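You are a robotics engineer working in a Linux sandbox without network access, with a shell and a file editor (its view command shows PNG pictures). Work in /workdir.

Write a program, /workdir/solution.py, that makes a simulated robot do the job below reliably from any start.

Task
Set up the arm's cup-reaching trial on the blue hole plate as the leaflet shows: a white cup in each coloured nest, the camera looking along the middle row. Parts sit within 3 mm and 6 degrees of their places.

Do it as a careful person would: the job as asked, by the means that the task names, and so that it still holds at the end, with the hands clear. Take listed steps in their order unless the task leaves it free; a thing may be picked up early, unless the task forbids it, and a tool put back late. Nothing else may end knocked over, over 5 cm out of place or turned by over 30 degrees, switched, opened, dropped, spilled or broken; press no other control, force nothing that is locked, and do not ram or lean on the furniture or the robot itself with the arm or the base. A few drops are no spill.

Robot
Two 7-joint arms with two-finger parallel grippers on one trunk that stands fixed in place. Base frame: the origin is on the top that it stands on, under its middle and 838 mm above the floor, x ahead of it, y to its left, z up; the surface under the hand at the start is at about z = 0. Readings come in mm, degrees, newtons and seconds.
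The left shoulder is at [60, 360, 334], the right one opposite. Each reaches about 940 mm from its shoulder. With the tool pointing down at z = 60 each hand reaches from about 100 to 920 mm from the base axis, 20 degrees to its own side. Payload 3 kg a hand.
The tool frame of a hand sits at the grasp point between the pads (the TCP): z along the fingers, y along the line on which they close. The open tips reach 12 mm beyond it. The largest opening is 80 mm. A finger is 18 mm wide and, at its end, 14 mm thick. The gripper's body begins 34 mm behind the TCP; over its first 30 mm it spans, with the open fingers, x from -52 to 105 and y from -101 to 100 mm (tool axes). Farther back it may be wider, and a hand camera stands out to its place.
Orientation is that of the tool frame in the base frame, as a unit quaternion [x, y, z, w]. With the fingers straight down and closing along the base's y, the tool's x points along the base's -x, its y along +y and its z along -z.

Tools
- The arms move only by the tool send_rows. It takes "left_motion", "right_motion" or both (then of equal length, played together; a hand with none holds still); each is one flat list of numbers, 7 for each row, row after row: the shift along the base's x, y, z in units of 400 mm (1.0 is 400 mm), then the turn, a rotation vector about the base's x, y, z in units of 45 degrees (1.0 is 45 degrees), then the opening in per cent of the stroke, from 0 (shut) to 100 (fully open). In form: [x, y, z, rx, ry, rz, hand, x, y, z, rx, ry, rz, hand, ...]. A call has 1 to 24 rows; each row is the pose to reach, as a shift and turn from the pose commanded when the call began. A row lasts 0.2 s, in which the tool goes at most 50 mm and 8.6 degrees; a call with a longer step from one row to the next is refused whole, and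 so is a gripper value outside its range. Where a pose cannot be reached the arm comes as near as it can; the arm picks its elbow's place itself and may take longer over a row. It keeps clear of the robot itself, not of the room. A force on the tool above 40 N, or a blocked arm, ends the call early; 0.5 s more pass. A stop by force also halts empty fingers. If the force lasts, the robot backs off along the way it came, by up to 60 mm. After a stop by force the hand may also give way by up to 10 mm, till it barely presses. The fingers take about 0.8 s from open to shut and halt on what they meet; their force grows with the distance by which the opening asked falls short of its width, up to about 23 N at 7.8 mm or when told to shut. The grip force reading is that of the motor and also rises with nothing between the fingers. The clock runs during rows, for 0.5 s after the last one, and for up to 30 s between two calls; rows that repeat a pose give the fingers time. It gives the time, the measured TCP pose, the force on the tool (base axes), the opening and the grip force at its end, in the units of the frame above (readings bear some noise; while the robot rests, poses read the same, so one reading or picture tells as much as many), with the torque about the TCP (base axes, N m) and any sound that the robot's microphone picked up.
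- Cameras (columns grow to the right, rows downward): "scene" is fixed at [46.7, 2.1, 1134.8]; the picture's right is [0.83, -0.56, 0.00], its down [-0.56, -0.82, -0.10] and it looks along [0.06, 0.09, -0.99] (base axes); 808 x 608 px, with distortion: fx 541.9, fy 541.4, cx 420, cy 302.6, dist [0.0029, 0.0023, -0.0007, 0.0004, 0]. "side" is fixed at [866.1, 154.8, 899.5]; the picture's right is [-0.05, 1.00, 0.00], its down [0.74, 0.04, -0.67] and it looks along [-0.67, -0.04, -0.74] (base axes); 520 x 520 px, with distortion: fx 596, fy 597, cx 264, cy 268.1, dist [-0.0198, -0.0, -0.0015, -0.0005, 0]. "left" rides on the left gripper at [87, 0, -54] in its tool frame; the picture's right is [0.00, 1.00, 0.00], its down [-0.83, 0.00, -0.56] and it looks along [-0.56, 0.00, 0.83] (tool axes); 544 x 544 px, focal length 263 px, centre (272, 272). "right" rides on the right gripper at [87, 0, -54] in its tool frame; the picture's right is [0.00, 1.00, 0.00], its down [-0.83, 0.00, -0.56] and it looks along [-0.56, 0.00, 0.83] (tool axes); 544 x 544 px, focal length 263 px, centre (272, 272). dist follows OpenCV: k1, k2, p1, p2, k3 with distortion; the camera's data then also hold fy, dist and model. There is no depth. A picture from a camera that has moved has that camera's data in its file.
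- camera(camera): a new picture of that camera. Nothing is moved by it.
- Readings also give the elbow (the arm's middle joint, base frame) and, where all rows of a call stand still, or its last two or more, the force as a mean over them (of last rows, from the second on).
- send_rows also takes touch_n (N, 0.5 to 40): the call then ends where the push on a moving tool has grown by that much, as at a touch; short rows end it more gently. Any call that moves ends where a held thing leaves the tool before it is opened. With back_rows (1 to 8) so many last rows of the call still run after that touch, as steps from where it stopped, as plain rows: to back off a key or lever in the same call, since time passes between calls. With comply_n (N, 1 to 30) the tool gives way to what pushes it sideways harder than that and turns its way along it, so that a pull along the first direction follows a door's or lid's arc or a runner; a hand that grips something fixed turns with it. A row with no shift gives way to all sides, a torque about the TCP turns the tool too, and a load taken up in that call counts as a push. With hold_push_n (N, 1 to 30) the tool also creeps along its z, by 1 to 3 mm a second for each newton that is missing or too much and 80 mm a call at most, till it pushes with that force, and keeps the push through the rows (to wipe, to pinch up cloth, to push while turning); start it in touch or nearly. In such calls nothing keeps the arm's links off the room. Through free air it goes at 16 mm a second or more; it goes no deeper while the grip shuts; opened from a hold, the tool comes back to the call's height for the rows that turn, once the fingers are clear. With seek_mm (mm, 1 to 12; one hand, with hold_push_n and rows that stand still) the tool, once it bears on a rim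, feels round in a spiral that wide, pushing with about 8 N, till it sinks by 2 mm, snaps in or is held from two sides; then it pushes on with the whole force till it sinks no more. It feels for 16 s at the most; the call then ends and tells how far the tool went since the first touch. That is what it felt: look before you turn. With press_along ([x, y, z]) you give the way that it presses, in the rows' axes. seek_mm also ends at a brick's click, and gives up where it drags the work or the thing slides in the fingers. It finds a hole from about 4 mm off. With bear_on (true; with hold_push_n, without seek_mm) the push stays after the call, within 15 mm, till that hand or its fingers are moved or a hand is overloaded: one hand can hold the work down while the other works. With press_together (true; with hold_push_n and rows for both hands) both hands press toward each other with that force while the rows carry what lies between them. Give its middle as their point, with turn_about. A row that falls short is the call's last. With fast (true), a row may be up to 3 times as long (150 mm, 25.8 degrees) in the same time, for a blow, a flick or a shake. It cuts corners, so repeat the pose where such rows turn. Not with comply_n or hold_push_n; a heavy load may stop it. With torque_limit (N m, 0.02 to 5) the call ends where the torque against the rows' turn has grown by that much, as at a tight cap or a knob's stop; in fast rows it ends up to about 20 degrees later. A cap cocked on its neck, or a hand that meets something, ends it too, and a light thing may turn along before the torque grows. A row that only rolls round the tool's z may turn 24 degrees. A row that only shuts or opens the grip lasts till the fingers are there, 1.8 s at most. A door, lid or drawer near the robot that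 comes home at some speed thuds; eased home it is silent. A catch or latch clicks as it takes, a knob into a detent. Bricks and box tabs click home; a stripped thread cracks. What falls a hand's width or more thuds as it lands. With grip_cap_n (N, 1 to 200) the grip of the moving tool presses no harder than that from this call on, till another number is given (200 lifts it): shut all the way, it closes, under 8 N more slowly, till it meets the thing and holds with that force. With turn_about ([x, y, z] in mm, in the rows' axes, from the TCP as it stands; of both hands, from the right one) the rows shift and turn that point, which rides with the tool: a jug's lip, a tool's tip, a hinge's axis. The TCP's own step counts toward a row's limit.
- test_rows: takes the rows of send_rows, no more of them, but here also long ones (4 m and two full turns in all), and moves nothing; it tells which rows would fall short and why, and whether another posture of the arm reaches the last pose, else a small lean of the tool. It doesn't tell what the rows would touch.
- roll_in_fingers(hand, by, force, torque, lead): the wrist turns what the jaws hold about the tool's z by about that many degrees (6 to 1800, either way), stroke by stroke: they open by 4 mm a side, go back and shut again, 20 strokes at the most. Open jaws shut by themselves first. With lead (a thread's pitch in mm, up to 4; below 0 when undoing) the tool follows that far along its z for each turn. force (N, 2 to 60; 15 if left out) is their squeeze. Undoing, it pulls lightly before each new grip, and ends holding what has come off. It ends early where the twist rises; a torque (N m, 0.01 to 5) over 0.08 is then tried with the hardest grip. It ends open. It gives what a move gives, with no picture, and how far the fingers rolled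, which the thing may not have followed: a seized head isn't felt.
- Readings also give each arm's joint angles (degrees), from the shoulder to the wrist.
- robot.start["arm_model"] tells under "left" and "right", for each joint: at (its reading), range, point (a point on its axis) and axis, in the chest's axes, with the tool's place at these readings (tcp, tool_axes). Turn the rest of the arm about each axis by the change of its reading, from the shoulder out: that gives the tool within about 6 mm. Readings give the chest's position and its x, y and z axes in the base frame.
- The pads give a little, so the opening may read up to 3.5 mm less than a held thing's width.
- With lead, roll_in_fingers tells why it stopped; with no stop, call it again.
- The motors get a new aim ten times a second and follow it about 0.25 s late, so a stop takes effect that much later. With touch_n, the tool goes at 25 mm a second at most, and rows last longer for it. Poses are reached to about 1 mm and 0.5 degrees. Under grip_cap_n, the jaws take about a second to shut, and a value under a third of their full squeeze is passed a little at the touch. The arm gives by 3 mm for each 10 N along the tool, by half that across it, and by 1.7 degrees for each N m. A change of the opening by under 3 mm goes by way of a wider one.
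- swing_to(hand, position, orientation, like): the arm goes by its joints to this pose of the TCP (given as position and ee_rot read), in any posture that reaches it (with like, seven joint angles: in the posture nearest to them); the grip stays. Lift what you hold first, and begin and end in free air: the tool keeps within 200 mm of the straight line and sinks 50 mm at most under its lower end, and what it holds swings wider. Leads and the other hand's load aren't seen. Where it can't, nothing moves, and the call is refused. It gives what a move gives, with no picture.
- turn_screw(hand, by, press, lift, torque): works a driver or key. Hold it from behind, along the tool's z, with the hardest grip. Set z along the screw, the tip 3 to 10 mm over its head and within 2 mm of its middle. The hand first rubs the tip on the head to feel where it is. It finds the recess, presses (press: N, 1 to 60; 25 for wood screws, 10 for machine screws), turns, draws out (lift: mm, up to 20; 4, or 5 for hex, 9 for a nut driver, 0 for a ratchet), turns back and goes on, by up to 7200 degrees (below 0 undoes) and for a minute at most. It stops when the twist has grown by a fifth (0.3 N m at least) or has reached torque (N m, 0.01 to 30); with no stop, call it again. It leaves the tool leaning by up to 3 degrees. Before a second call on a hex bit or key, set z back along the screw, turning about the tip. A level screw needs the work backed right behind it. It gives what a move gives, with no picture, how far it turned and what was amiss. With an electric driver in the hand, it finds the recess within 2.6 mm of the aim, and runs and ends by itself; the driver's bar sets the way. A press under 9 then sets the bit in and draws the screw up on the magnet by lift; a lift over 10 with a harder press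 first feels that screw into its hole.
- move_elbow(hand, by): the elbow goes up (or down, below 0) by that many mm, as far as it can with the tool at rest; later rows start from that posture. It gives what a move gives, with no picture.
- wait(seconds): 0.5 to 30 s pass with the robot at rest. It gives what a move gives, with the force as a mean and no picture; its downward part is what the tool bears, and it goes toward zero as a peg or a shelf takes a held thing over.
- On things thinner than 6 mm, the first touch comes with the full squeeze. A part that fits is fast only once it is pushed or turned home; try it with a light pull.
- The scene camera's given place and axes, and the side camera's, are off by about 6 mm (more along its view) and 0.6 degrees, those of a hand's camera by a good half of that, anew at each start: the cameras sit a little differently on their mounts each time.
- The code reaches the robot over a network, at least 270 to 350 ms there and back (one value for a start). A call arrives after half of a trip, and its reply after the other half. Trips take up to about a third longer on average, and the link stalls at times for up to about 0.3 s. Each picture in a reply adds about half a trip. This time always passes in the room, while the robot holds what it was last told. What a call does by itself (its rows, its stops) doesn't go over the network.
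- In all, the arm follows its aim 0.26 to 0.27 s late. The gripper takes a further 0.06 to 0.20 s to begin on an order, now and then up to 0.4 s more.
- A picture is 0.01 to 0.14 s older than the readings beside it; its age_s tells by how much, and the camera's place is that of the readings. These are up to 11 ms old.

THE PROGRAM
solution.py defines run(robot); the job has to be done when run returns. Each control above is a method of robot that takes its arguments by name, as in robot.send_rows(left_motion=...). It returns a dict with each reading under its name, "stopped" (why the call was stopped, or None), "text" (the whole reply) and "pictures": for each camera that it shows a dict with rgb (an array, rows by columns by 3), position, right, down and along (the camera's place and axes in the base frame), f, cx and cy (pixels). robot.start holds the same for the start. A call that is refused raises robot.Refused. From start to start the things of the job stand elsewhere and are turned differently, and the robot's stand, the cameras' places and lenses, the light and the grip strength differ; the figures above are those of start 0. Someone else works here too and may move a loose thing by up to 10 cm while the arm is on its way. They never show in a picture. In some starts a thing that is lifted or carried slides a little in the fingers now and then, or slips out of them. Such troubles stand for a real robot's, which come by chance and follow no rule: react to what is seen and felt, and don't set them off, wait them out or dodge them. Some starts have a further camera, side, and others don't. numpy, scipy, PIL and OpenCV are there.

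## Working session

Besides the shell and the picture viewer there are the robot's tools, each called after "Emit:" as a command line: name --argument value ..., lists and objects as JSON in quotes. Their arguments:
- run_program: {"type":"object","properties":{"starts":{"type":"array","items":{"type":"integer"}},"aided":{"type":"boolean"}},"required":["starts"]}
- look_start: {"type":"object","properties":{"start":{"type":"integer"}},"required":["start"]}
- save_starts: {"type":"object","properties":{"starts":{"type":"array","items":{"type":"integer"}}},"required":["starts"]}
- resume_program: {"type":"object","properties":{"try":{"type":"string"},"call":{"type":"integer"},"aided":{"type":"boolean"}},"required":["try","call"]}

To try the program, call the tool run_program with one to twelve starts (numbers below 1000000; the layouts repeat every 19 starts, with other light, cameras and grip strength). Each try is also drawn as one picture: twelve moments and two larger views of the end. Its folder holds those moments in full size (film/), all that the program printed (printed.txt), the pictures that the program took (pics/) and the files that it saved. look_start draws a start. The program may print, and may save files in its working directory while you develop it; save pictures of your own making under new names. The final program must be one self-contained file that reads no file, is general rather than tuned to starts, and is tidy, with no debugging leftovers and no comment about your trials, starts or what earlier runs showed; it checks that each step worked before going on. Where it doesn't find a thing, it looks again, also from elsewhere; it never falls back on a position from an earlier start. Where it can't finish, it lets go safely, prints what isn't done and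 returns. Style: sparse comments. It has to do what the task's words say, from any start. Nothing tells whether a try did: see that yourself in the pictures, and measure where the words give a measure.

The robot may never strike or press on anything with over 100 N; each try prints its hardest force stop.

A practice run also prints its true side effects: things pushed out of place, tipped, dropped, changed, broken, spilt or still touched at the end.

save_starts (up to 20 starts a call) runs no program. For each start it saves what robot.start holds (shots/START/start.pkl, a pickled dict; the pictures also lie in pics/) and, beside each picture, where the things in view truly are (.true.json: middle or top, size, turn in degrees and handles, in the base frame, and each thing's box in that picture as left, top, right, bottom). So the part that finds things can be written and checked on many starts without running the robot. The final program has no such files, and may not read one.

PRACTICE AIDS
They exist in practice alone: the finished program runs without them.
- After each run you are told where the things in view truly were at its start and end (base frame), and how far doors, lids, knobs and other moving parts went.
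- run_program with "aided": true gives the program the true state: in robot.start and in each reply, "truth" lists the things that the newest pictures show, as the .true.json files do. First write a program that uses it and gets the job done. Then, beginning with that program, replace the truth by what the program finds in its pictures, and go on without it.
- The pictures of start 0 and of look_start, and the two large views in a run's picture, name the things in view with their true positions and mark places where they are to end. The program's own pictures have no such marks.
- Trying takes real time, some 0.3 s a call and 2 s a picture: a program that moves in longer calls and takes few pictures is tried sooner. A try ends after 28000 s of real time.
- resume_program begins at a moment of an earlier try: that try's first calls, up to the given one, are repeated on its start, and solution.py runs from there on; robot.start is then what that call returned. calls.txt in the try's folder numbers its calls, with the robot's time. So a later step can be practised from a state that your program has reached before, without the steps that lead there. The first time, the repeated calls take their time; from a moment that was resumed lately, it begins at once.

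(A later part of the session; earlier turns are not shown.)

Emit:
run_program --starts '[1033,1041,1042,1043,1044,1045,1046,1047,1048,1049,1050,1051]'

```text
start 1033: the program ran to its end; ended at 472 s after 233 calls; force stops 0; side effects: none; picture: runs/047_start1033/film.png
truly, at the start (base frame, mm): short post middle [332.0, -314.0, 22.0], turned 121.0 degrees; red cup nest middle [323.0, 309.0, 15.0], turned 114.0 degrees; white trial cup middle [105.0, 208.0, 25.0], turned 47.0 degrees; medium post middle [91.0, -48.0, 35.0], turned 171.0 degrees; yellow cup nest middle [162.0, 48.0, 15.0], turned 108.0 degrees; white trial cup middle [491.0, 318.0, 25.0], turned 176.0 degrees; tall post middle [433.0, -135.0, 47.0], turned 11.0 degrees; green cup nest middle [197.0, -43.0, 14.0], turned 55.0 degrees; white trial cup middle [407.0, 355.0, 25.0], turned -20.0 degrees; camera mast middle [415.0, -215.0, 69.0], turned -90.0 degrees; white trial camera middle [445.0, -47.0, 24.0], turned 80.0 degrees; leaflet middle [577.0, 13.0, 133.0], turned -91.0 degrees; cell camera head middle [877.0, 431.0, 123.0], turned to 0.0 degrees (shut -90.0, open 90.0); cell camera lens middle [898.0, 406.0, 132.0], turned to -0.1 degrees (shut -15.0, open 60.0); cell camera middle [876.0, 452.0, 87.0], turned -90.0 degrees; camera lead middle [802.0, 521.0, 19.0]
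truly, at the end (base frame, mm): short post middle [255.0, -45.0, 26.0], turned 151.0 degrees; red cup nest middle [254.0, -45.0, 49.0], turned 110.0 degrees; white trial cup middle [255.0, -45.0, 79.0], turned 137.0 degrees; medium post middle [365.0, 10.0, 39.0], turned 171.0 degrees; yellow cup nest middle [365.0, 9.0, 74.0], turned 139.0 degrees; white trial cup middle [365.0, 11.0, 104.0], turned -169.0 degrees; tall post middle [365.0, -100.0, 51.0], turned -19.0 degrees; green cup nest middle [365.0, -100.0, 99.0], turned 56.0 degrees; white trial cup middle [365.0, -101.0, 129.0], turned -35.0 degrees; camera mast middle [310.0, 120.0, 69.0], turned -45.0 degrees; white trial camera middle [310.0, 117.0, 158.0], turned 0.0 degrees
truly, parts that move: cell camera head turns from -90 (shut) to 90 (open) degrees: 0 at the start, 0 to 0 on the way, 0 at the end; cell camera lens turns from -15 (shut) to 60 (open) degrees: -0.1 at the start, -0.1 to -0.1 on the way, -0.1 at the end; tester lid clamp turns from 0 (shut) to 90 (open) degrees: 90 at the start, 90 to 90 on the way, 90 at the end; tester lid turns from 0 (shut) to 100 (open) degrees: -0 at the start, -0 to -0 on the way, -0 at the end
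The trial is set up.

start 1041: the program ran to its end; ended at 479 s after 245 calls; force stops 0; side effects: none; picture: runs/047_start1041/film.png
truly, at the start (base frame, mm): short post middle [236.0, -269.0, 22.0], turned 74.0 degrees; red cup nest middle [160.0, -21.0, 15.0], turned 171.0 degrees; white trial cup middle [254.0, 321.0, 25.0], turned -80.0 degrees; medium post middle [75.0, -41.0, 35.0], turned -62.0 degrees; yellow cup nest middle [419.0, 279.0, 14.0], turned -168.0 degrees; white trial cup middle [425.0, 72.0, 25.0], turned 94.0 degrees; tall post middle [448.0, -106.0, 47.0], turned 81.0 degrees; green cup nest middle [254.0, 189.0, 15.0], turned -7.0 degrees; white trial cup middle [103.0, 95.0, 25.0], turned 118.0 degrees; camera mast middle [415.0, -215.0, 69.0], turned -90.0 degrees; white trial camera middle [171.0, 78.0, 24.0], turned 90.0 degrees; leaflet middle [606.0, -25.0, 133.0], turned -85.0 degrees
truly, at the end (base frame, mm): short post middle [255.0, -45.0, 26.0], turned 104.0 degrees; red cup nest middle [255.0, -45.0, 49.0], turned -130.0 degrees; white trial cup middle [365.0, -100.0, 129.0], turned -170.0 degrees; medium post middle [365.0, 10.0, 39.0], turned -46.0 degrees; yellow cup nest middle [365.0, 10.0, 74.0], turned -154.0 degrees; white trial cup middle [365.0, 11.0, 104.0], turned 49.0 degrees; tall post middle [365.0, -100.0, 51.0], turned 126.0 degrees; green cup nest middle [365.0, -100.0, 99.0], turned -97.0 degrees; white trial cup middle [254.0, -44.0, 79.0], turned 133.0 degrees; camera mast middle [310.0, 120.0, 69.0], turned 0.0 degrees; white trial camera middle [310.0, 117.0, 158.0], turned -1.0 degrees
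truly, parts that move: tester lid clamp turns from 0 (shut) to 90 (open) degrees: 90 at the start, 90 to 90 on the way, 90 at the end; tester lid turns from 0 (shut) to 100 (open) degrees: -0 at the start, -0 to -0 on the way, -0 at the end; sprung pin bed slides from 0 (shut) to 1 (open) mm: -0 at the start, -0 to -0 on the way, -0 at the end
The trial is set up.

start 1042: the program ran to its end; ended at 590 s after 280 calls; force stops 0; side effects: none; picture: runs/047_start1042/film.png
truly, at the start (base frame, mm): short post middle [263.0, -139.0, 22.0], turned 125.0 degrees; red cup nest middle [175.0, -117.0, 15.0], turned -129.0 degrees; white trial cup middle [104.0, 83.0, 25.0], turned -151.0 degrees; medium post middle [448.0, -277.0, 35.0], turned -162.0 degrees; yellow cup nest middle [409.0, 174.0, 14.0], turned 92.0 degrees; white trial cup middle [84.0, 209.0, 25.0], turned -65.0 degrees; tall post middle [450.0, -66.0, 13.0], turned 87.0 degrees; green cup nest middle [500.0, 305.0, 15.0], turned -116.0 degrees; white trial cup middle [382.0, 334.0, 25.0], turned -97.0 degrees; camera mast middle [415.0, -215.0, 69.0], turned -90.0 degrees; white trial camera middle [233.0, 311.0, 23.0], turned -8.0 degrees; leaflet middle [621.0, -49.0, 133.0], turned -98.0 degrees; camera lead middle [802.0, 521.0, 19.0]; cell camera head middle [877.0, 431.0, 123.0], turned to 0.0 degrees (shut -90.0, open 90.0)
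truly, at the end (base frame, mm): short post middle [255.0, -45.0, 26.0], turned 94.0 degrees; red cup nest middle [256.0, -45.0, 49.0], turned 170.0 degrees; white trial cup middle [257.0, -44.0, 79.0], turned -151.0 degrees; medium post middle [365.0, 10.0, 39.0], turned -162.0 degrees; yellow cup nest middle [365.0, 10.0, 74.0], turned 125.0 degrees; white trial cup middle [365.0, -100.0, 129.0], turned -19.0 degrees; tall post middle [365.0, -100.0, 51.0], turned 5.0 degrees; green cup nest middle [365.0, -100.0, 99.0], turned -72.0 degrees; white trial cup middle [364.0, 11.0, 104.0], turned -128.0 degrees; camera mast middle [310.0, 120.0, 69.0], turned -75.0 degrees; white trial camera middle [310.0, 117.0, 158.0], turned 1.0 degrees
truly, parts that move: cell camera head turns from -90 (shut) to 90 (open) degrees: 0 at the start, 0 to 0 on the way, 0 at the end; tester lid clamp turns from 0 (shut) to 90 (open) degrees: 90 at the start, 90 to 90 on the way, 90 at the end; tester lid turns from 0 (shut) to 100 (open) degrees: -0 at the start, -0 to -0 on the way, -0 at the end; sprung pin bed slides from 0 (shut) to 1 (open) mm: -0 at the start, -0 to -0 on the way, -0 at the end
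The trial is set up.

start 1043: the program ran to its end; ended at 420 s after 207 calls; force stops 0; side effects: none; picture: runs/047_start1043/film.png
truly, at the start (base frame, mm): short post middle [116.0, -60.0, 22.0], turned 61.0 degrees; red cup nest middle [413.0, 312.0, 15.0], turned -129.0 degrees; white trial cup middle [272.0, 317.0, 25.0], turned -38.0 degrees; medium post middle [443.0, -155.0, 35.0], turned -67.0 degrees; yellow cup nest middle [387.0, 399.0, 15.0], turned 156.0 degrees; white trial cup middle [117.0, 43.0, 25.0], turned 178.0 degrees; tall post middle [356.0, -159.0, 47.0], turned -15.0 degrees; green cup nest middle [418.0, 35.0, 14.0], turned 164.0 degrees; white trial cup middle [503.0, 313.0, 25.0], turned 150.0 degrees; camera mast middle [415.0, -215.0, 69.0], turned -90.0 degrees; white trial camera middle [418.0, 159.0, 24.0], turned 175.0 degrees; leaflet middle [618.0, -44.0, 133.0], turned -98.0 degrees
truly, at the end (base frame, mm): short post middle [255.0, -45.0, 26.0], turned 62.0 degrees; red cup nest middle [255.0, -45.0, 49.0], turned -175.0 degrees; white trial cup middle [365.0, 10.0, 104.0], turned -23.0 degrees; medium post middle [365.0, 10.0, 39.0], turned -37.0 degrees; yellow cup nest middle [365.0, 10.0, 74.0], turned 81.0 degrees; white trial cup middle [254.0, -44.0, 79.0], turned 118.0 degrees; tall post middle [365.0, -100.0, 51.0], turned 29.0 degrees; green cup nest middle [365.0, -100.0, 99.0], turned 169.0 degrees; white trial cup middle [365.0, -99.0, 129.0], turned 135.0 degrees; camera mast middle [310.0, 120.0, 69.0], turned -75.0 degrees; white trial camera middle [310.0, 117.0, 158.0], turned 1.0 degrees
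truly, parts that move: tester lid clamp turns from 0 (shut) to 90 (open) degrees: 90 at the start, 90 to 90 on the way, 90 at the end; tester lid turns from 0 (shut) to 100 (open) degrees: -0 at the start, -0 to -0 on the way, -0 at the end; sprung pin bed slides from 0 (shut) to 1 (open) mm: -0 at the start, -0 to -0 on the way, -0 at the end; cell camera head turns from -90 (shut) to 90 (open) degrees: 0 at the start, 0 to 0 on the way, 0 at the end
The trial is set up.

start 1044: the program ran to its end; ended at 443 s after 221 calls; force stops 0; side effects: none; picture: runs/047_start1044/film.png
truly, at the start (base frame, mm): short post middle [165.0, -211.0, 22.0], turned -98.0 degrees; red cup nest middle [412.0, 96.0, 14.0], turned -88.0 degrees; white trial cup middle [127.0, 202.0, 25.0], turned 77.0 degrees; medium post middle [100.0, 16.0, 35.0], turned 178.0 degrees; yellow cup nest middle [207.0, 185.0, 14.0], turned -90.0 degrees; white trial cup middle [177.0, 421.0, 25.0], turned -18.0 degrees; tall post middle [414.0, -114.0, 47.0], turned -66.0 degrees; green cup nest middle [429.0, 197.0, 15.0], turned 74.0 degrees; white trial cup middle [463.0, 445.0, 25.0], turned 72.0 degrees; camera mast middle [415.0, -165.0, 69.0], turned -90.0 degrees; white trial camera middle [299.0, 360.0, 39.0], turned -96.0 degrees; leaflet middle [616.0, -18.0, 133.0], turned -99.0 degrees; cell camera head middle [877.0, 481.0, 123.0], turned to 0.0 degrees (shut -90.0, open 90.0); camera lead middle [802.0, 571.0, 19.0]; cell camera lens middle [898.0, 455.0, 132.0], turned to -0.1 degrees (shut -15.0, open 60.0); cell camera middle [876.0, 501.0, 87.0], turned -90.0 degrees
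truly, at the end (base frame, mm): short post middle [255.0, 5.0, 26.0], turned -129.0 degrees; red cup nest middle [255.0, 5.0, 49.0], turned 26.0 degrees; white trial cup middle [256.0, 6.0, 79.0], turned 152.0 degrees; medium post middle [365.0, 60.0, 39.0], turned -168.0 degrees; yellow cup nest middle [365.0, 60.0, 74.0], turned -64.0 degrees; white trial cup middle [366.0, -50.0, 129.0], turned -123.0 degrees; tall post middle [365.0, -50.0, 51.0], turned -111.0 degrees; green cup nest middle [365.0, -50.0, 99.0], turned 45.0 degrees; white trial cup middle [365.0, 60.0, 104.0], turned 72.0 degrees; camera mast middle [310.0, 170.0, 69.0], turned 180.0 degrees; white trial camera middle [310.0, 167.0, 158.0], turned 0.0 degrees
truly, parts that move: cell camera head turns from -90 (shut) to 90 (open) degrees: 0 at the start, 0 to 0 on the way, 0 at the end; cell camera lens turns from -15 (shut) to 60 (open) degrees: -0.1 at the start, -0.1 to -0.1 on the way, -0.1 at the end; tester lid turns from 0 (shut) to 100 (open) degrees: -0 at the start, -0 to -0 on the way, -0 at the end
The trial is set up.

start 1045: the program ran to its end; ended at 581 s after 294 calls; force stops 0; side effects: none; picture: runs/047_start1045/film.png
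truly, at the start (base frame, mm): short post middle [416.0, 66.0, 22.0], turned -50.0 degrees; red cup nest middle [298.0, 400.0, 15.0], turned 6.0 degrees; white trial cup middle [138.0, 195.0, 25.0], turned 92.0 degrees; medium post middle [176.0, -25.0, 13.0], turned -91.0 degrees; yellow cup nest middle [406.0, -42.0, 14.0], turned -82.0 degrees; white trial cup middle [452.0, 385.0, 25.0], turned 59.0 degrees; tall post middle [21.0, -126.0, 47.0], turned 143.0 degrees; green cup nest middle [100.0, 11.0, 15.0], turned 111.0 degrees; white trial cup middle [437.0, 149.0, 25.0], turned -3.0 degrees; camera mast middle [415.0, -165.0, 69.0], turned -90.0 degrees; white trial camera middle [337.0, 222.0, 39.0], turned -121.0 degrees; leaflet middle [613.0, 21.0, 133.0], turned -83.0 degrees; cell camera head middle [877.0, 481.0, 123.0], turned to 0.0 degrees (shut -90.0, open 90.0); cell camera lens middle [898.0, 456.0, 132.0], turned to -0.1 degrees (shut -15.0, open 60.0); cell camera middle [876.0, 502.0, 87.0], turned -90.0 degrees
truly, at the end (base frame, mm): short post middle [255.0, 5.0, 26.0], turned -110.0 degrees; red cup nest middle [255.0, 5.0, 49.0], turned 66.0 degrees; white trial cup middle [256.0, 6.0, 79.0], turned 138.0 degrees; medium post middle [365.0, 60.0, 39.0], turned 139.0 degrees; yellow cup nest middle [365.0, 60.0, 74.0], turned -78.0 degrees; white trial cup middle [364.0, -50.0, 129.0], turned -17.0 degrees; tall post middle [365.0, -50.0, 51.0], turned -158.0 degrees; green cup nest middle [365.0, -50.0, 99.0], turned 96.0 degrees; white trial cup middle [366.0, 61.0, 104.0], turned 12.0 degrees; camera mast middle [310.0, 170.0, 69.0], turned 150.0 degrees; white trial camera middle [310.0, 168.0, 158.0], turned 0.0 degrees
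truly, parts that move: cell camera head turns from -90 (shut) to 90 (open) degrees: 0 at the start, 0 to 0 on the way, 0 at the end; cell camera lens turns from -15 (shut) to 60 (open) degrees: -0.1 at the start, -0.1 to -0.1 on the way, -0.1 at the end; tester lid clamp turns from 0 (shut) to 90 (open) degrees: 90 at the start, 90 to 90 on the way, 90 at the end; tester lid turns from 0 (shut) to 100 (open) degrees: -0 at the start, -0 to -0 on the way, -0 at the end; sprung pin bed slides from 0 (shut) to 1 (open) mm: -0 at the start, -0 to -0 on the way, -0 at the end
not where expected: cup 3
The trial is set up.

start 1046: the program ran to its end; ended at 477 s after 241 calls; force stops 0; side effects: none; picture: runs/047_start1046/film.png
truly, at the start (base frame, mm): short post middle [401.0, -158.0, 22.0], turned 83.0 degrees; red cup nest middle [140.0, 75.0, 15.0], turned -58.0 degrees; white trial cup middle [280.0, 196.0, 25.0], turned -151.0 degrees; medium post middle [262.0, -280.0, 35.0], turned 173.0 degrees; yellow cup nest middle [265.0, 367.0, 15.0], turned -54.0 degrees; white trial cup middle [392.0, 320.0, 25.0], turned -119.0 degrees; tall post middle [507.0, -301.0, 47.0], turned 118.0 degrees; green cup nest middle [105.0, -54.0, 15.0], turned -116.0 degrees; white trial cup middle [478.0, 322.0, 25.0], turned 95.0 degrees; camera mast middle [415.0, -215.0, 69.0], turned -90.0 degrees; white trial camera middle [172.0, 169.0, 39.0], turned -168.0 degrees; leaflet middle [600.0, -18.0, 133.0], turned -85.0 degrees; cell camera head middle [877.0, 431.0, 123.0], turned to 0.0 degrees (shut -90.0, open 90.0); camera lead middle [802.0, 521.0, 19.0]; cell camera lens middle [898.0, 406.0, 132.0], turned to -0.1 degrees (shut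 -15.0, open 60.0); cell camera middle [876.0, 452.0, 87.0], turned -90.0 degrees
truly, at the end (base frame, mm): short post middle [255.0, -45.0, 26.0], turned 83.0 degrees; red cup nest middle [255.0, -45.0, 49.0], turned -103.0 degrees; white trial cup middle [255.0, -45.0, 79.0], turned 134.0 degrees; medium post middle [365.0, 10.0, 39.0], turned -142.0 degrees; yellow cup nest middle [365.0, 10.0, 74.0], turned -144.0 degrees; white trial cup middle [364.0, 10.0, 104.0], turned -120.0 degrees; tall post middle [365.0, -100.0, 51.0], turned 117.0 degrees; green cup nest middle [365.0, -100.0, 99.0], turned -104.0 degrees; white trial cup middle [365.0, -100.0, 129.0], turned 80.0 degrees; camera mast middle [310.0, 120.0, 69.0], turned -75.0 degrees; white trial camera middle [310.0, 117.0, 158.0], turned -2.0 degrees
truly, parts that move: cell camera head turns from -90 (shut) to 90 (open) degrees: 0 at the start, 0 to 0 on the way, 0 at the end; cell camera lens turns from -15 (shut) to 60 (open) degrees: -0.1 at the start, -0.1 to -0.1 on the way, -0.1 at the end; tester lid clamp turns from 0 (shut) to 90 (open) degrees: 90 at the start, 90 to 90 on the way, 90 at the end
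The trial is set up.

start 1047: the program ran to its end; ended at 636 s after 305 calls; force stops 0; side effects: none; picture: runs/047_start1047/film.png
truly, at the start (base frame, mm): short post middle [76.0, -132.0, 22.0], turned 164.0 degrees; red cup nest middle [169.0, 100.0, 15.0], turned -14.0 degrees; white trial cup middle [73.0, 205.0, 25.0], turned 48.0 degrees; medium post middle [192.0, -81.0, 35.0], turned -43.0 degrees; yellow cup nest middle [422.0, 41.0, 14.0], turned -150.0 degrees; white trial cup middle [310.0, 370.0, 25.0], turned 6.0 degrees; tall post middle [123.0, -60.0, 47.0], turned -69.0 degrees; green cup nest middle [508.0, 291.0, 15.0], turned 119.0 degrees; white trial cup middle [292.0, 272.0, 25.0], turned 157.0 degrees; camera mast middle [415.0, -215.0, 69.0], turned -90.0 degrees; white trial camera middle [429.0, 172.0, 39.0], turned -70.0 degrees; leaflet middle [609.0, -5.0, 133.0], turned -82.0 degrees; cell camera head middle [877.0, 431.0, 123.0], turned to 0.0 degrees (shut -90.0, open 90.0); cell camera lens middle [898.0, 405.0, 132.0], turned to -0.1 degrees (shut -15.0, open 60.0); camera lead middle [802.0, 521.0, 19.0]; cell camera middle [876.0, 451.0, 87.0], turned -90.0 degrees
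truly, at the end (base frame, mm): short post middle [255.0, -45.0, 26.0], turned -166.0 degrees; red cup nest middle [255.0, -44.0, 49.0], turned 32.0 degrees; white trial cup middle [256.0, -45.0, 79.0], turned 123.0 degrees; medium post middle [365.0, 10.0, 39.0], turned 2.0 degrees; yellow cup nest middle [365.0, 10.0, 74.0], turned -86.0 degrees; white trial cup middle [366.0, -100.0, 129.0], turned -24.0 degrees; tall post middle [365.0, -100.0, 51.0], turned -9.0 degrees; green cup nest middle [365.0, -100.0, 99.0], turned 43.0 degrees; white trial cup middle [365.0, 11.0, 104.0], turned 127.0 degrees; camera mast middle [310.0, 120.0, 69.0], turned 178.0 degrees; white trial camera middle [310.0, 117.0, 158.0], turned 1.0 degrees
truly, parts that move: cell camera head turns from -90 (shut) to 90 (open) degrees: 0 at the start, 0 to 0 on the way, 0 at the end; cell camera lens turns from -15 (shut) to 60 (open) degrees: -0.1 at the start, -0.1 to -0.1 on the way, -0.1 at the end; tester lid clamp turns from 0 (shut) to 90 (open) degrees: 90 at the start, 90 to 90 on the way, 90 at the end; tester lid turns from 0 (shut) to 100 (open) degrees: -0 at the start, -0 to -0 on the way, -0 at the end; sprung pin bed slides from 0 (shut) to 1 (open) mm: -0 at the start, -0 to -0 on the way, -0 at the end
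the mast slipped out
the mast did not come up
The trial is set up.

start 1048: the program ran to its end; ended at 497 s after 234 calls; force stops 0; side effects: none; picture: runs/047_start1048/film.png
truly, at the start (base frame, mm): short post middle [210.0, -310.0, 22.0], turned 83.0 degrees; red cup nest middle [297.0, 191.0, 15.0], turned 117.0 degrees; white trial cup middle [377.0, 353.0, 25.0], turned 75.0 degrees; medium post middle [38.0, 80.0, 35.0], turned -67.0 degrees; yellow cup nest middle [110.0, -52.0, 14.0], turned -174.0 degrees; white trial cup middle [406.0, 242.0, 25.0], turned -164.0 degrees; tall post middle [85.0, -127.0, 47.0], turned 16.0 degrees; green cup nest middle [323.0, 54.0, 14.0], turned 92.0 degrees; white trial cup middle [250.0, 346.0, 25.0], turned -132.0 degrees; camera mast middle [315.0, -215.0, 69.0], turned -90.0 degrees; white trial camera middle [52.0, 157.0, 39.0], turned 178.0 degrees; cell camera head middle [777.0, 431.0, 123.0], turned to 0.0 degrees (shut -90.0, open 90.0); leaflet middle [473.0, -102.0, 133.0], turned -91.0 degrees; cell camera lens middle [798.0, 406.0, 132.0], turned to -0.1 degrees (shut -15.0, open 60.0); camera lead middle [702.0, 521.0, 19.0]; cell camera middle [776.0, 451.0, 87.0], turned -90.0 degrees
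truly, at the end (base frame, mm): short post middle [155.0, -45.0, 26.0], turned 68.0 degrees; red cup nest middle [156.0, -45.0, 49.0], turned -152.0 degrees; white trial cup middle [265.0, -100.0, 129.0], turned -30.0 degrees; medium post middle [265.0, 10.0, 39.0], turned -111.0 degrees; yellow cup nest middle [265.0, 10.0, 74.0], turned 146.0 degrees; white trial cup middle [156.0, -45.0, 79.0], turned -44.0 degrees; tall post middle [265.0, -100.0, 51.0], turned 46.0 degrees; green cup nest middle [265.0, -100.0, 99.0], turned 101.0 degrees; white trial cup middle [266.0, 11.0, 104.0], turned -87.0 degrees; camera mast middle [210.0, 120.0, 69.0], turned -61.0 degrees; white trial camera middle [210.0, 117.0, 158.0], turned 0.0 degrees
truly, parts that move: cell camera head turns from -90 (shut) to 90 (open) degrees: 0 at the start, 0 to 0 on the way, 0 at the end; cell camera lens turns from -15 (shut) to 60 (open) degrees: -0.1 at the start, -0.1 to -0.1 on the way, -0.1 at the end; tester lid clamp turns from 0 (shut) to 90 (open) degrees: 90 at the start, 90 to 90 on the way, 90 at the end; tester lid turns from 0 (shut) to 100 (open) degrees: -0 at the start, -0 to -0 on the way, -0 at the end; sprung pin bed slides from 0 (shut) to 1 (open) mm: -0 at the start, -0 to -0 on the way, -0 at the end
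The trial is set up.

start 1049: the program ran to its end; ended at 467 s after 235 calls; force stops 0; side effects: none; picture: runs/047_start1049/film.png
truly, at the start (base frame, mm): short post middle [440.0, -54.0, 22.0], turned 106.0 degrees; red cup nest middle [208.0, -42.0, 14.0], turned -176.0 degrees; white trial cup middle [138.0, 56.0, 25.0], turned 86.0 degrees; medium post middle [426.0, -142.0, 35.0], turned 51.0 degrees; yellow cup nest middle [442.0, 91.0, 15.0], turned -104.0 degrees; white trial cup middle [137.0, 150.0, 25.0], turned 129.0 degrees; tall post middle [170.0, -145.0, 13.0], turned 2.0 degrees; green cup nest middle [366.0, 195.0, 14.0], turned 112.0 degrees; white trial cup middle [307.0, 359.0, 25.0], turned 53.0 degrees; camera mast middle [415.0, -215.0, 69.0], turned -90.0 degrees; white trial camera middle [494.0, 297.0, 39.0], turned 18.0 degrees; leaflet middle [588.0, 5.0, 133.0], turned -89.0 degrees; cell camera head middle [877.0, 431.0, 123.0], turned to 0.0 degrees (shut -90.0, open 90.0); cell camera lens middle [898.0, 405.0, 132.0], turned to -0.1 degrees (shut -15.0, open 60.0); camera lead middle [802.0, 521.0, 19.0]; cell camera middle [876.0, 451.0, 87.0], turned -90.0 degrees
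truly, at the end (base frame, mm): short post middle [255.0, -45.0, 26.0], turned 106.0 degrees; red cup nest middle [256.0, -45.0, 49.0], turned -169.0 degrees; white trial cup middle [255.0, -45.0, 79.0], turned 101.0 degrees; medium post middle [365.0, 10.0, 39.0], turned 36.0 degrees; yellow cup nest middle [366.0, 10.0, 74.0], turned -134.0 degrees; white trial cup middle [365.0, 9.0, 104.0], turned 24.0 degrees; tall post middle [365.0, -100.0, 51.0], turned 153.0 degrees; green cup nest middle [365.0, -100.0, 99.0], turned 44.0 degrees; white trial cup middle [365.0, -101.0, 129.0], turned -22.0 degrees; camera mast middle [310.0, 120.0, 69.0], turned -45.0 degrees; white trial camera middle [310.0, 117.0, 158.0], turned 0.0 degrees
truly, parts that move: cell camera head turns from -90 (shut) to 90 (open) degrees: 0 at the start, 0 to 0 on the way, 0 at the end; cell camera lens turns from -15 (shut) to 60 (open) degrees: -0.1 at the start, -0.1 to -0.1 on the way, -0.1 at the end; tester lid clamp turns from 0 (shut) to 90 (open) degrees: 90 at the start, 90 to 90 on the way, 90 at the end; tester lid turns from 0 (shut) to 100 (open) degrees: -0 at the start, -0 to -0 on the way, -0 at the end; sprung pin bed slides from 0 (shut) to 1 (open) mm: -0 at the start, -0 to -0 on the way, -0 at the end
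The trial is set up.

start 1050: the program ran to its end; ended at 443 s after 224 calls; force stops 0; side effects: none; picture: runs/047_start1050/film.png
truly, at the start (base frame, mm): short post middle [255.0, 10.0, 26.0], turned 10.0 degrees; red cup nest middle [330.0, 171.0, 14.0], turned -96.0 degrees; white trial cup middle [260.0, 323.0, 25.0], turned 41.0 degrees; medium post middle [182.0, 16.0, 35.0], turned -115.0 degrees; yellow cup nest middle [97.0, 101.0, 15.0], turned -55.0 degrees; white trial cup middle [518.0, 320.0, 25.0], turned 73.0 degrees; tall post middle [101.0, 33.0, 47.0], turned -18.0 degrees; green cup nest middle [139.0, -77.0, 15.0], turned 66.0 degrees; white trial cup middle [436.0, 196.0, 25.0], turned -28.0 degrees; camera mast middle [415.0, -215.0, 69.0], turned -90.0 degrees; white trial camera middle [418.0, -113.0, 39.0], turned 42.0 degrees; leaflet middle [594.0, -31.0, 133.0], turned -93.0 degrees
truly, at the end (base frame, mm): short post middle [255.0, -45.0, 26.0], turned -63.0 degrees; red cup nest middle [255.0, -45.0, 49.0], turned 127.0 degrees; white trial cup middle [366.0, 10.0, 104.0], turned 86.0 degrees; medium post middle [365.0, 10.0, 39.0], turned -100.0 degrees; yellow cup nest middle [366.0, 10.0, 74.0], turned -143.0 degrees; white trial cup middle [366.0, -100.0, 129.0], turned 56.0 degrees; tall post middle [365.0, -100.0, 51.0], turned -33.0 degrees; green cup nest middle [365.0, -100.0, 99.0], turned 51.0 degrees; white trial cup middle [254.0, -45.0, 79.0], turned -58.0 degrees; camera mast middle [310.0, 120.0, 69.0], turned -75.0 degrees; white trial camera middle [310.0, 117.0, 158.0], turned 0.0 degrees
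truly, parts that move: tester lid clamp turns from 0 (shut) to 90 (open) degrees: 90 at the start, 90 to 90 on the way, 90 at the end; tester lid turns from 0 (shut) to 100 (open) degrees: -0 at the start, -0 to -0 on the way, -0 at the end; sprung pin bed slides from 0 (shut) to 1 (open) mm: -0 at the start, -0 to -0 on the way, -0 at the end
The trial is set up.

start 1051: the program ran to its end; ended at 432 s after 211 calls; force stops 0; side effects: none; picture: runs/047_start1051/film.png
truly, at the start (base frame, mm): short post middle [119.0, -136.0, 22.0], turned -47.0 degrees; red cup nest middle [124.0, -16.0, 15.0], turned 160.0 degrees; white trial cup middle [97.0, 185.0, 25.0], turned -5.0 degrees; medium post middle [23.0, -127.0, 35.0], turned -89.0 degrees; yellow cup nest middle [424.0, 10.0, 15.0], turned 104.0 degrees; white trial cup middle [340.0, 335.0, 25.0], turned 1.0 degrees; tall post middle [99.0, 67.0, 47.0], turned -85.0 degrees; green cup nest middle [317.0, 189.0, 15.0], turned -75.0 degrees; white trial cup middle [429.0, 324.0, 25.0], turned -40.0 degrees; camera mast middle [415.0, -215.0, 69.0], turned -90.0 degrees; white trial camera middle [412.0, 235.0, 43.0], turned -90.0 degrees; leaflet middle [624.0, 1.0, 133.0], turned -89.0 degrees; camera lead middle [802.0, 521.0, 19.0]; cell camera head middle [877.0, 431.0, 123.0], turned to 0.0 degrees (shut -90.0, open 90.0)
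truly, at the end (base frame, mm): short post middle [255.0, -45.0, 26.0], turned -62.0 degrees; red cup nest middle [255.0, -46.0, 49.0], turned 128.0 degrees; white trial cup middle [255.0, -46.0, 79.0], turned -21.0 degrees; medium post middle [365.0, 10.0, 39.0], turned -44.0 degrees; yellow cup nest middle [365.0, 9.0, 74.0], turned 59.0 degrees; white trial cup middle [365.0, -100.0, 129.0], turned -29.0 degrees; tall post middle [365.0, -100.0, 51.0], turned -130.0 degrees; green cup nest middle [365.0, -100.0, 99.0], turned -147.0 degrees; white trial cup middle [365.0, 9.0, 104.0], turned -56.0 degrees; camera mast middle [310.0, 120.0, 69.0], turned -75.0 degrees; white trial camera middle [310.0, 117.0, 158.0], turned 1.0 degrees
truly, parts that move: cell camera head turns from -90 (shut) to 90 (open) degrees: 0 at the start, 0 to 0 on the way, 0 at the end; tester lid clamp turns from 0 (shut) to 90 (open) degrees: 90 at the start, 90 to 90 on the way, 90 at the end; tester lid turns from 0 (shut) to 100 (open) degrees: -0 at the start, -0 to -0 on the way, -0 at the end; sprung pin bed slides from 0 (shut) to 1 (open) mm: -0 at the start, -0 to -0 on the way, -0 at the end
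The trial is set up.
```

View /workdir/runs/047_start1047/film.png

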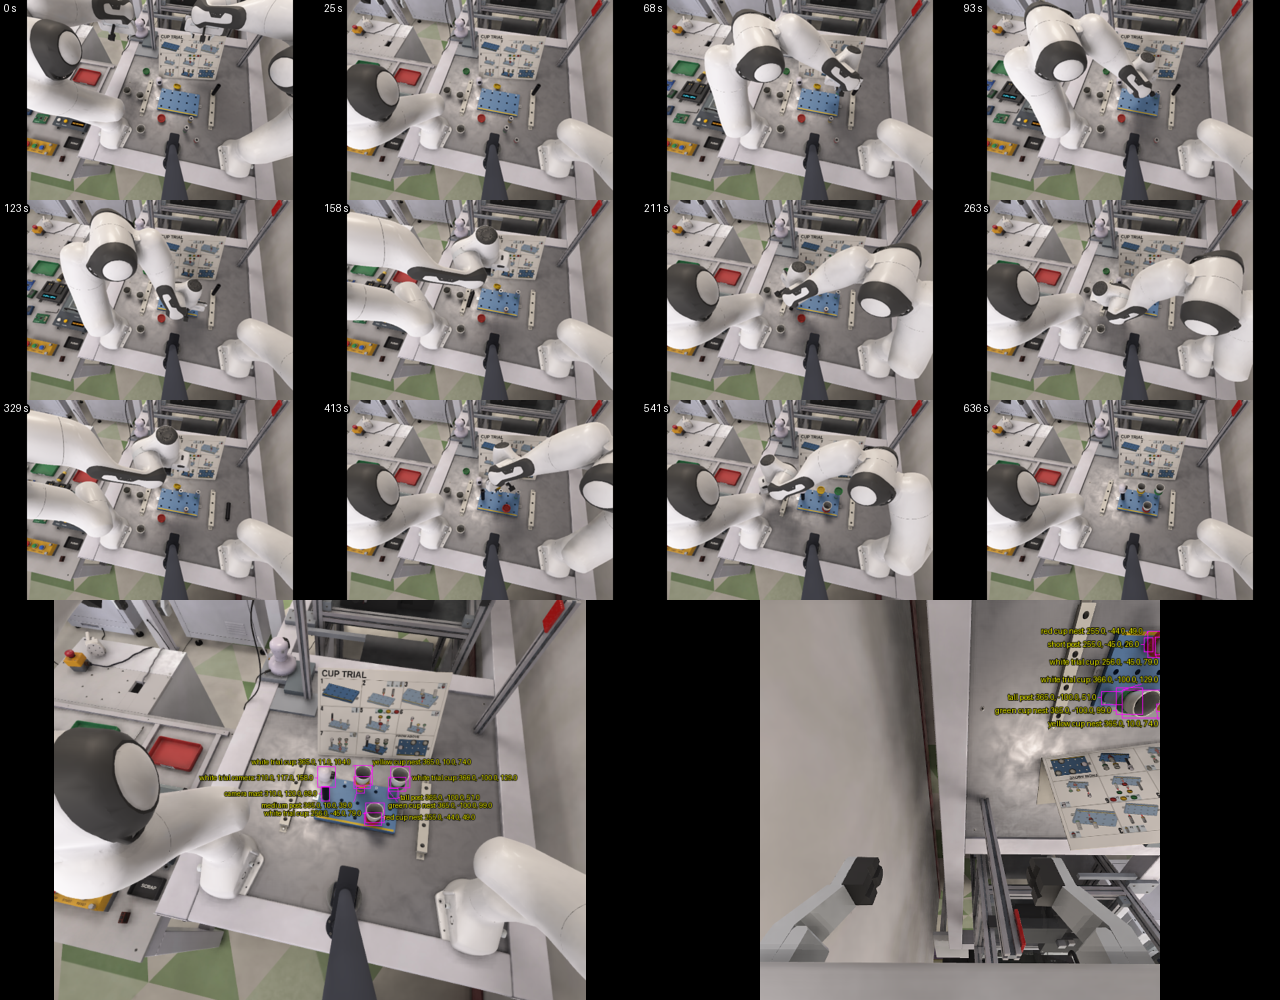

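View /workdir/runs/047_start1045/film.png

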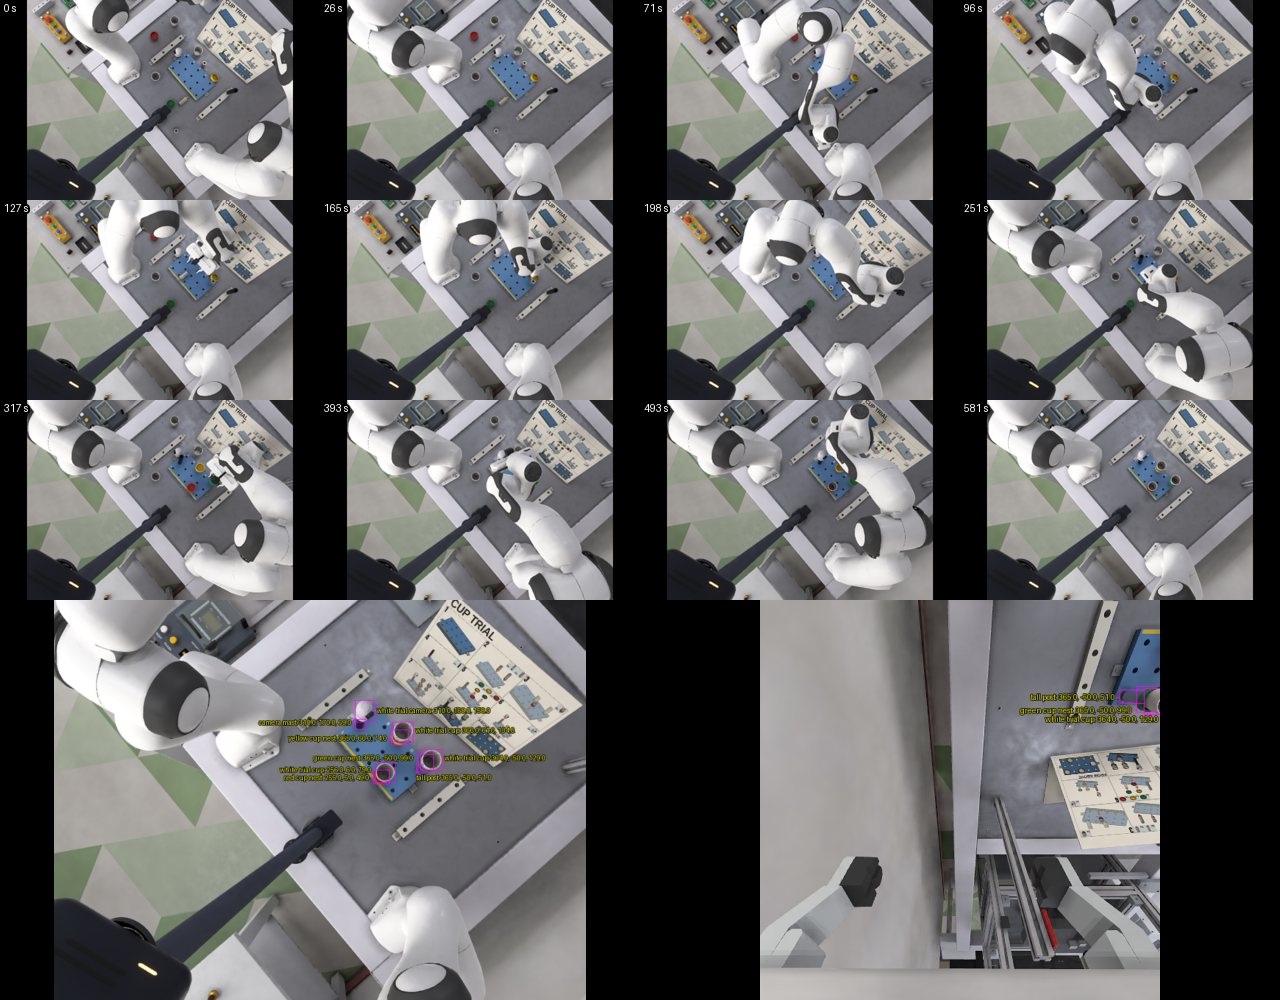

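```bash
cd /workdir && md5sum solution.py runs/047_start1051/solution.py && grep -n '^import\|^from\|open(\|imread\|imwrite\|pickle\|truth' solution.py
```

```text
a1ff49a72dfb33c764f7809aefdc10d6  solution.py
a1ff49a72dfb33c764f7809aefdc10d6  runs/047_start1051/solution.py
2:import collections
3:import contextlib
4:import functools
5:import heapq
6:import itertools
8:import cv2
9:import numpy as np
10:from scipy import ndimage
11:from scipy.optimize import least_squares
12:from scipy.spatial.transform import Rotation as Rot
```

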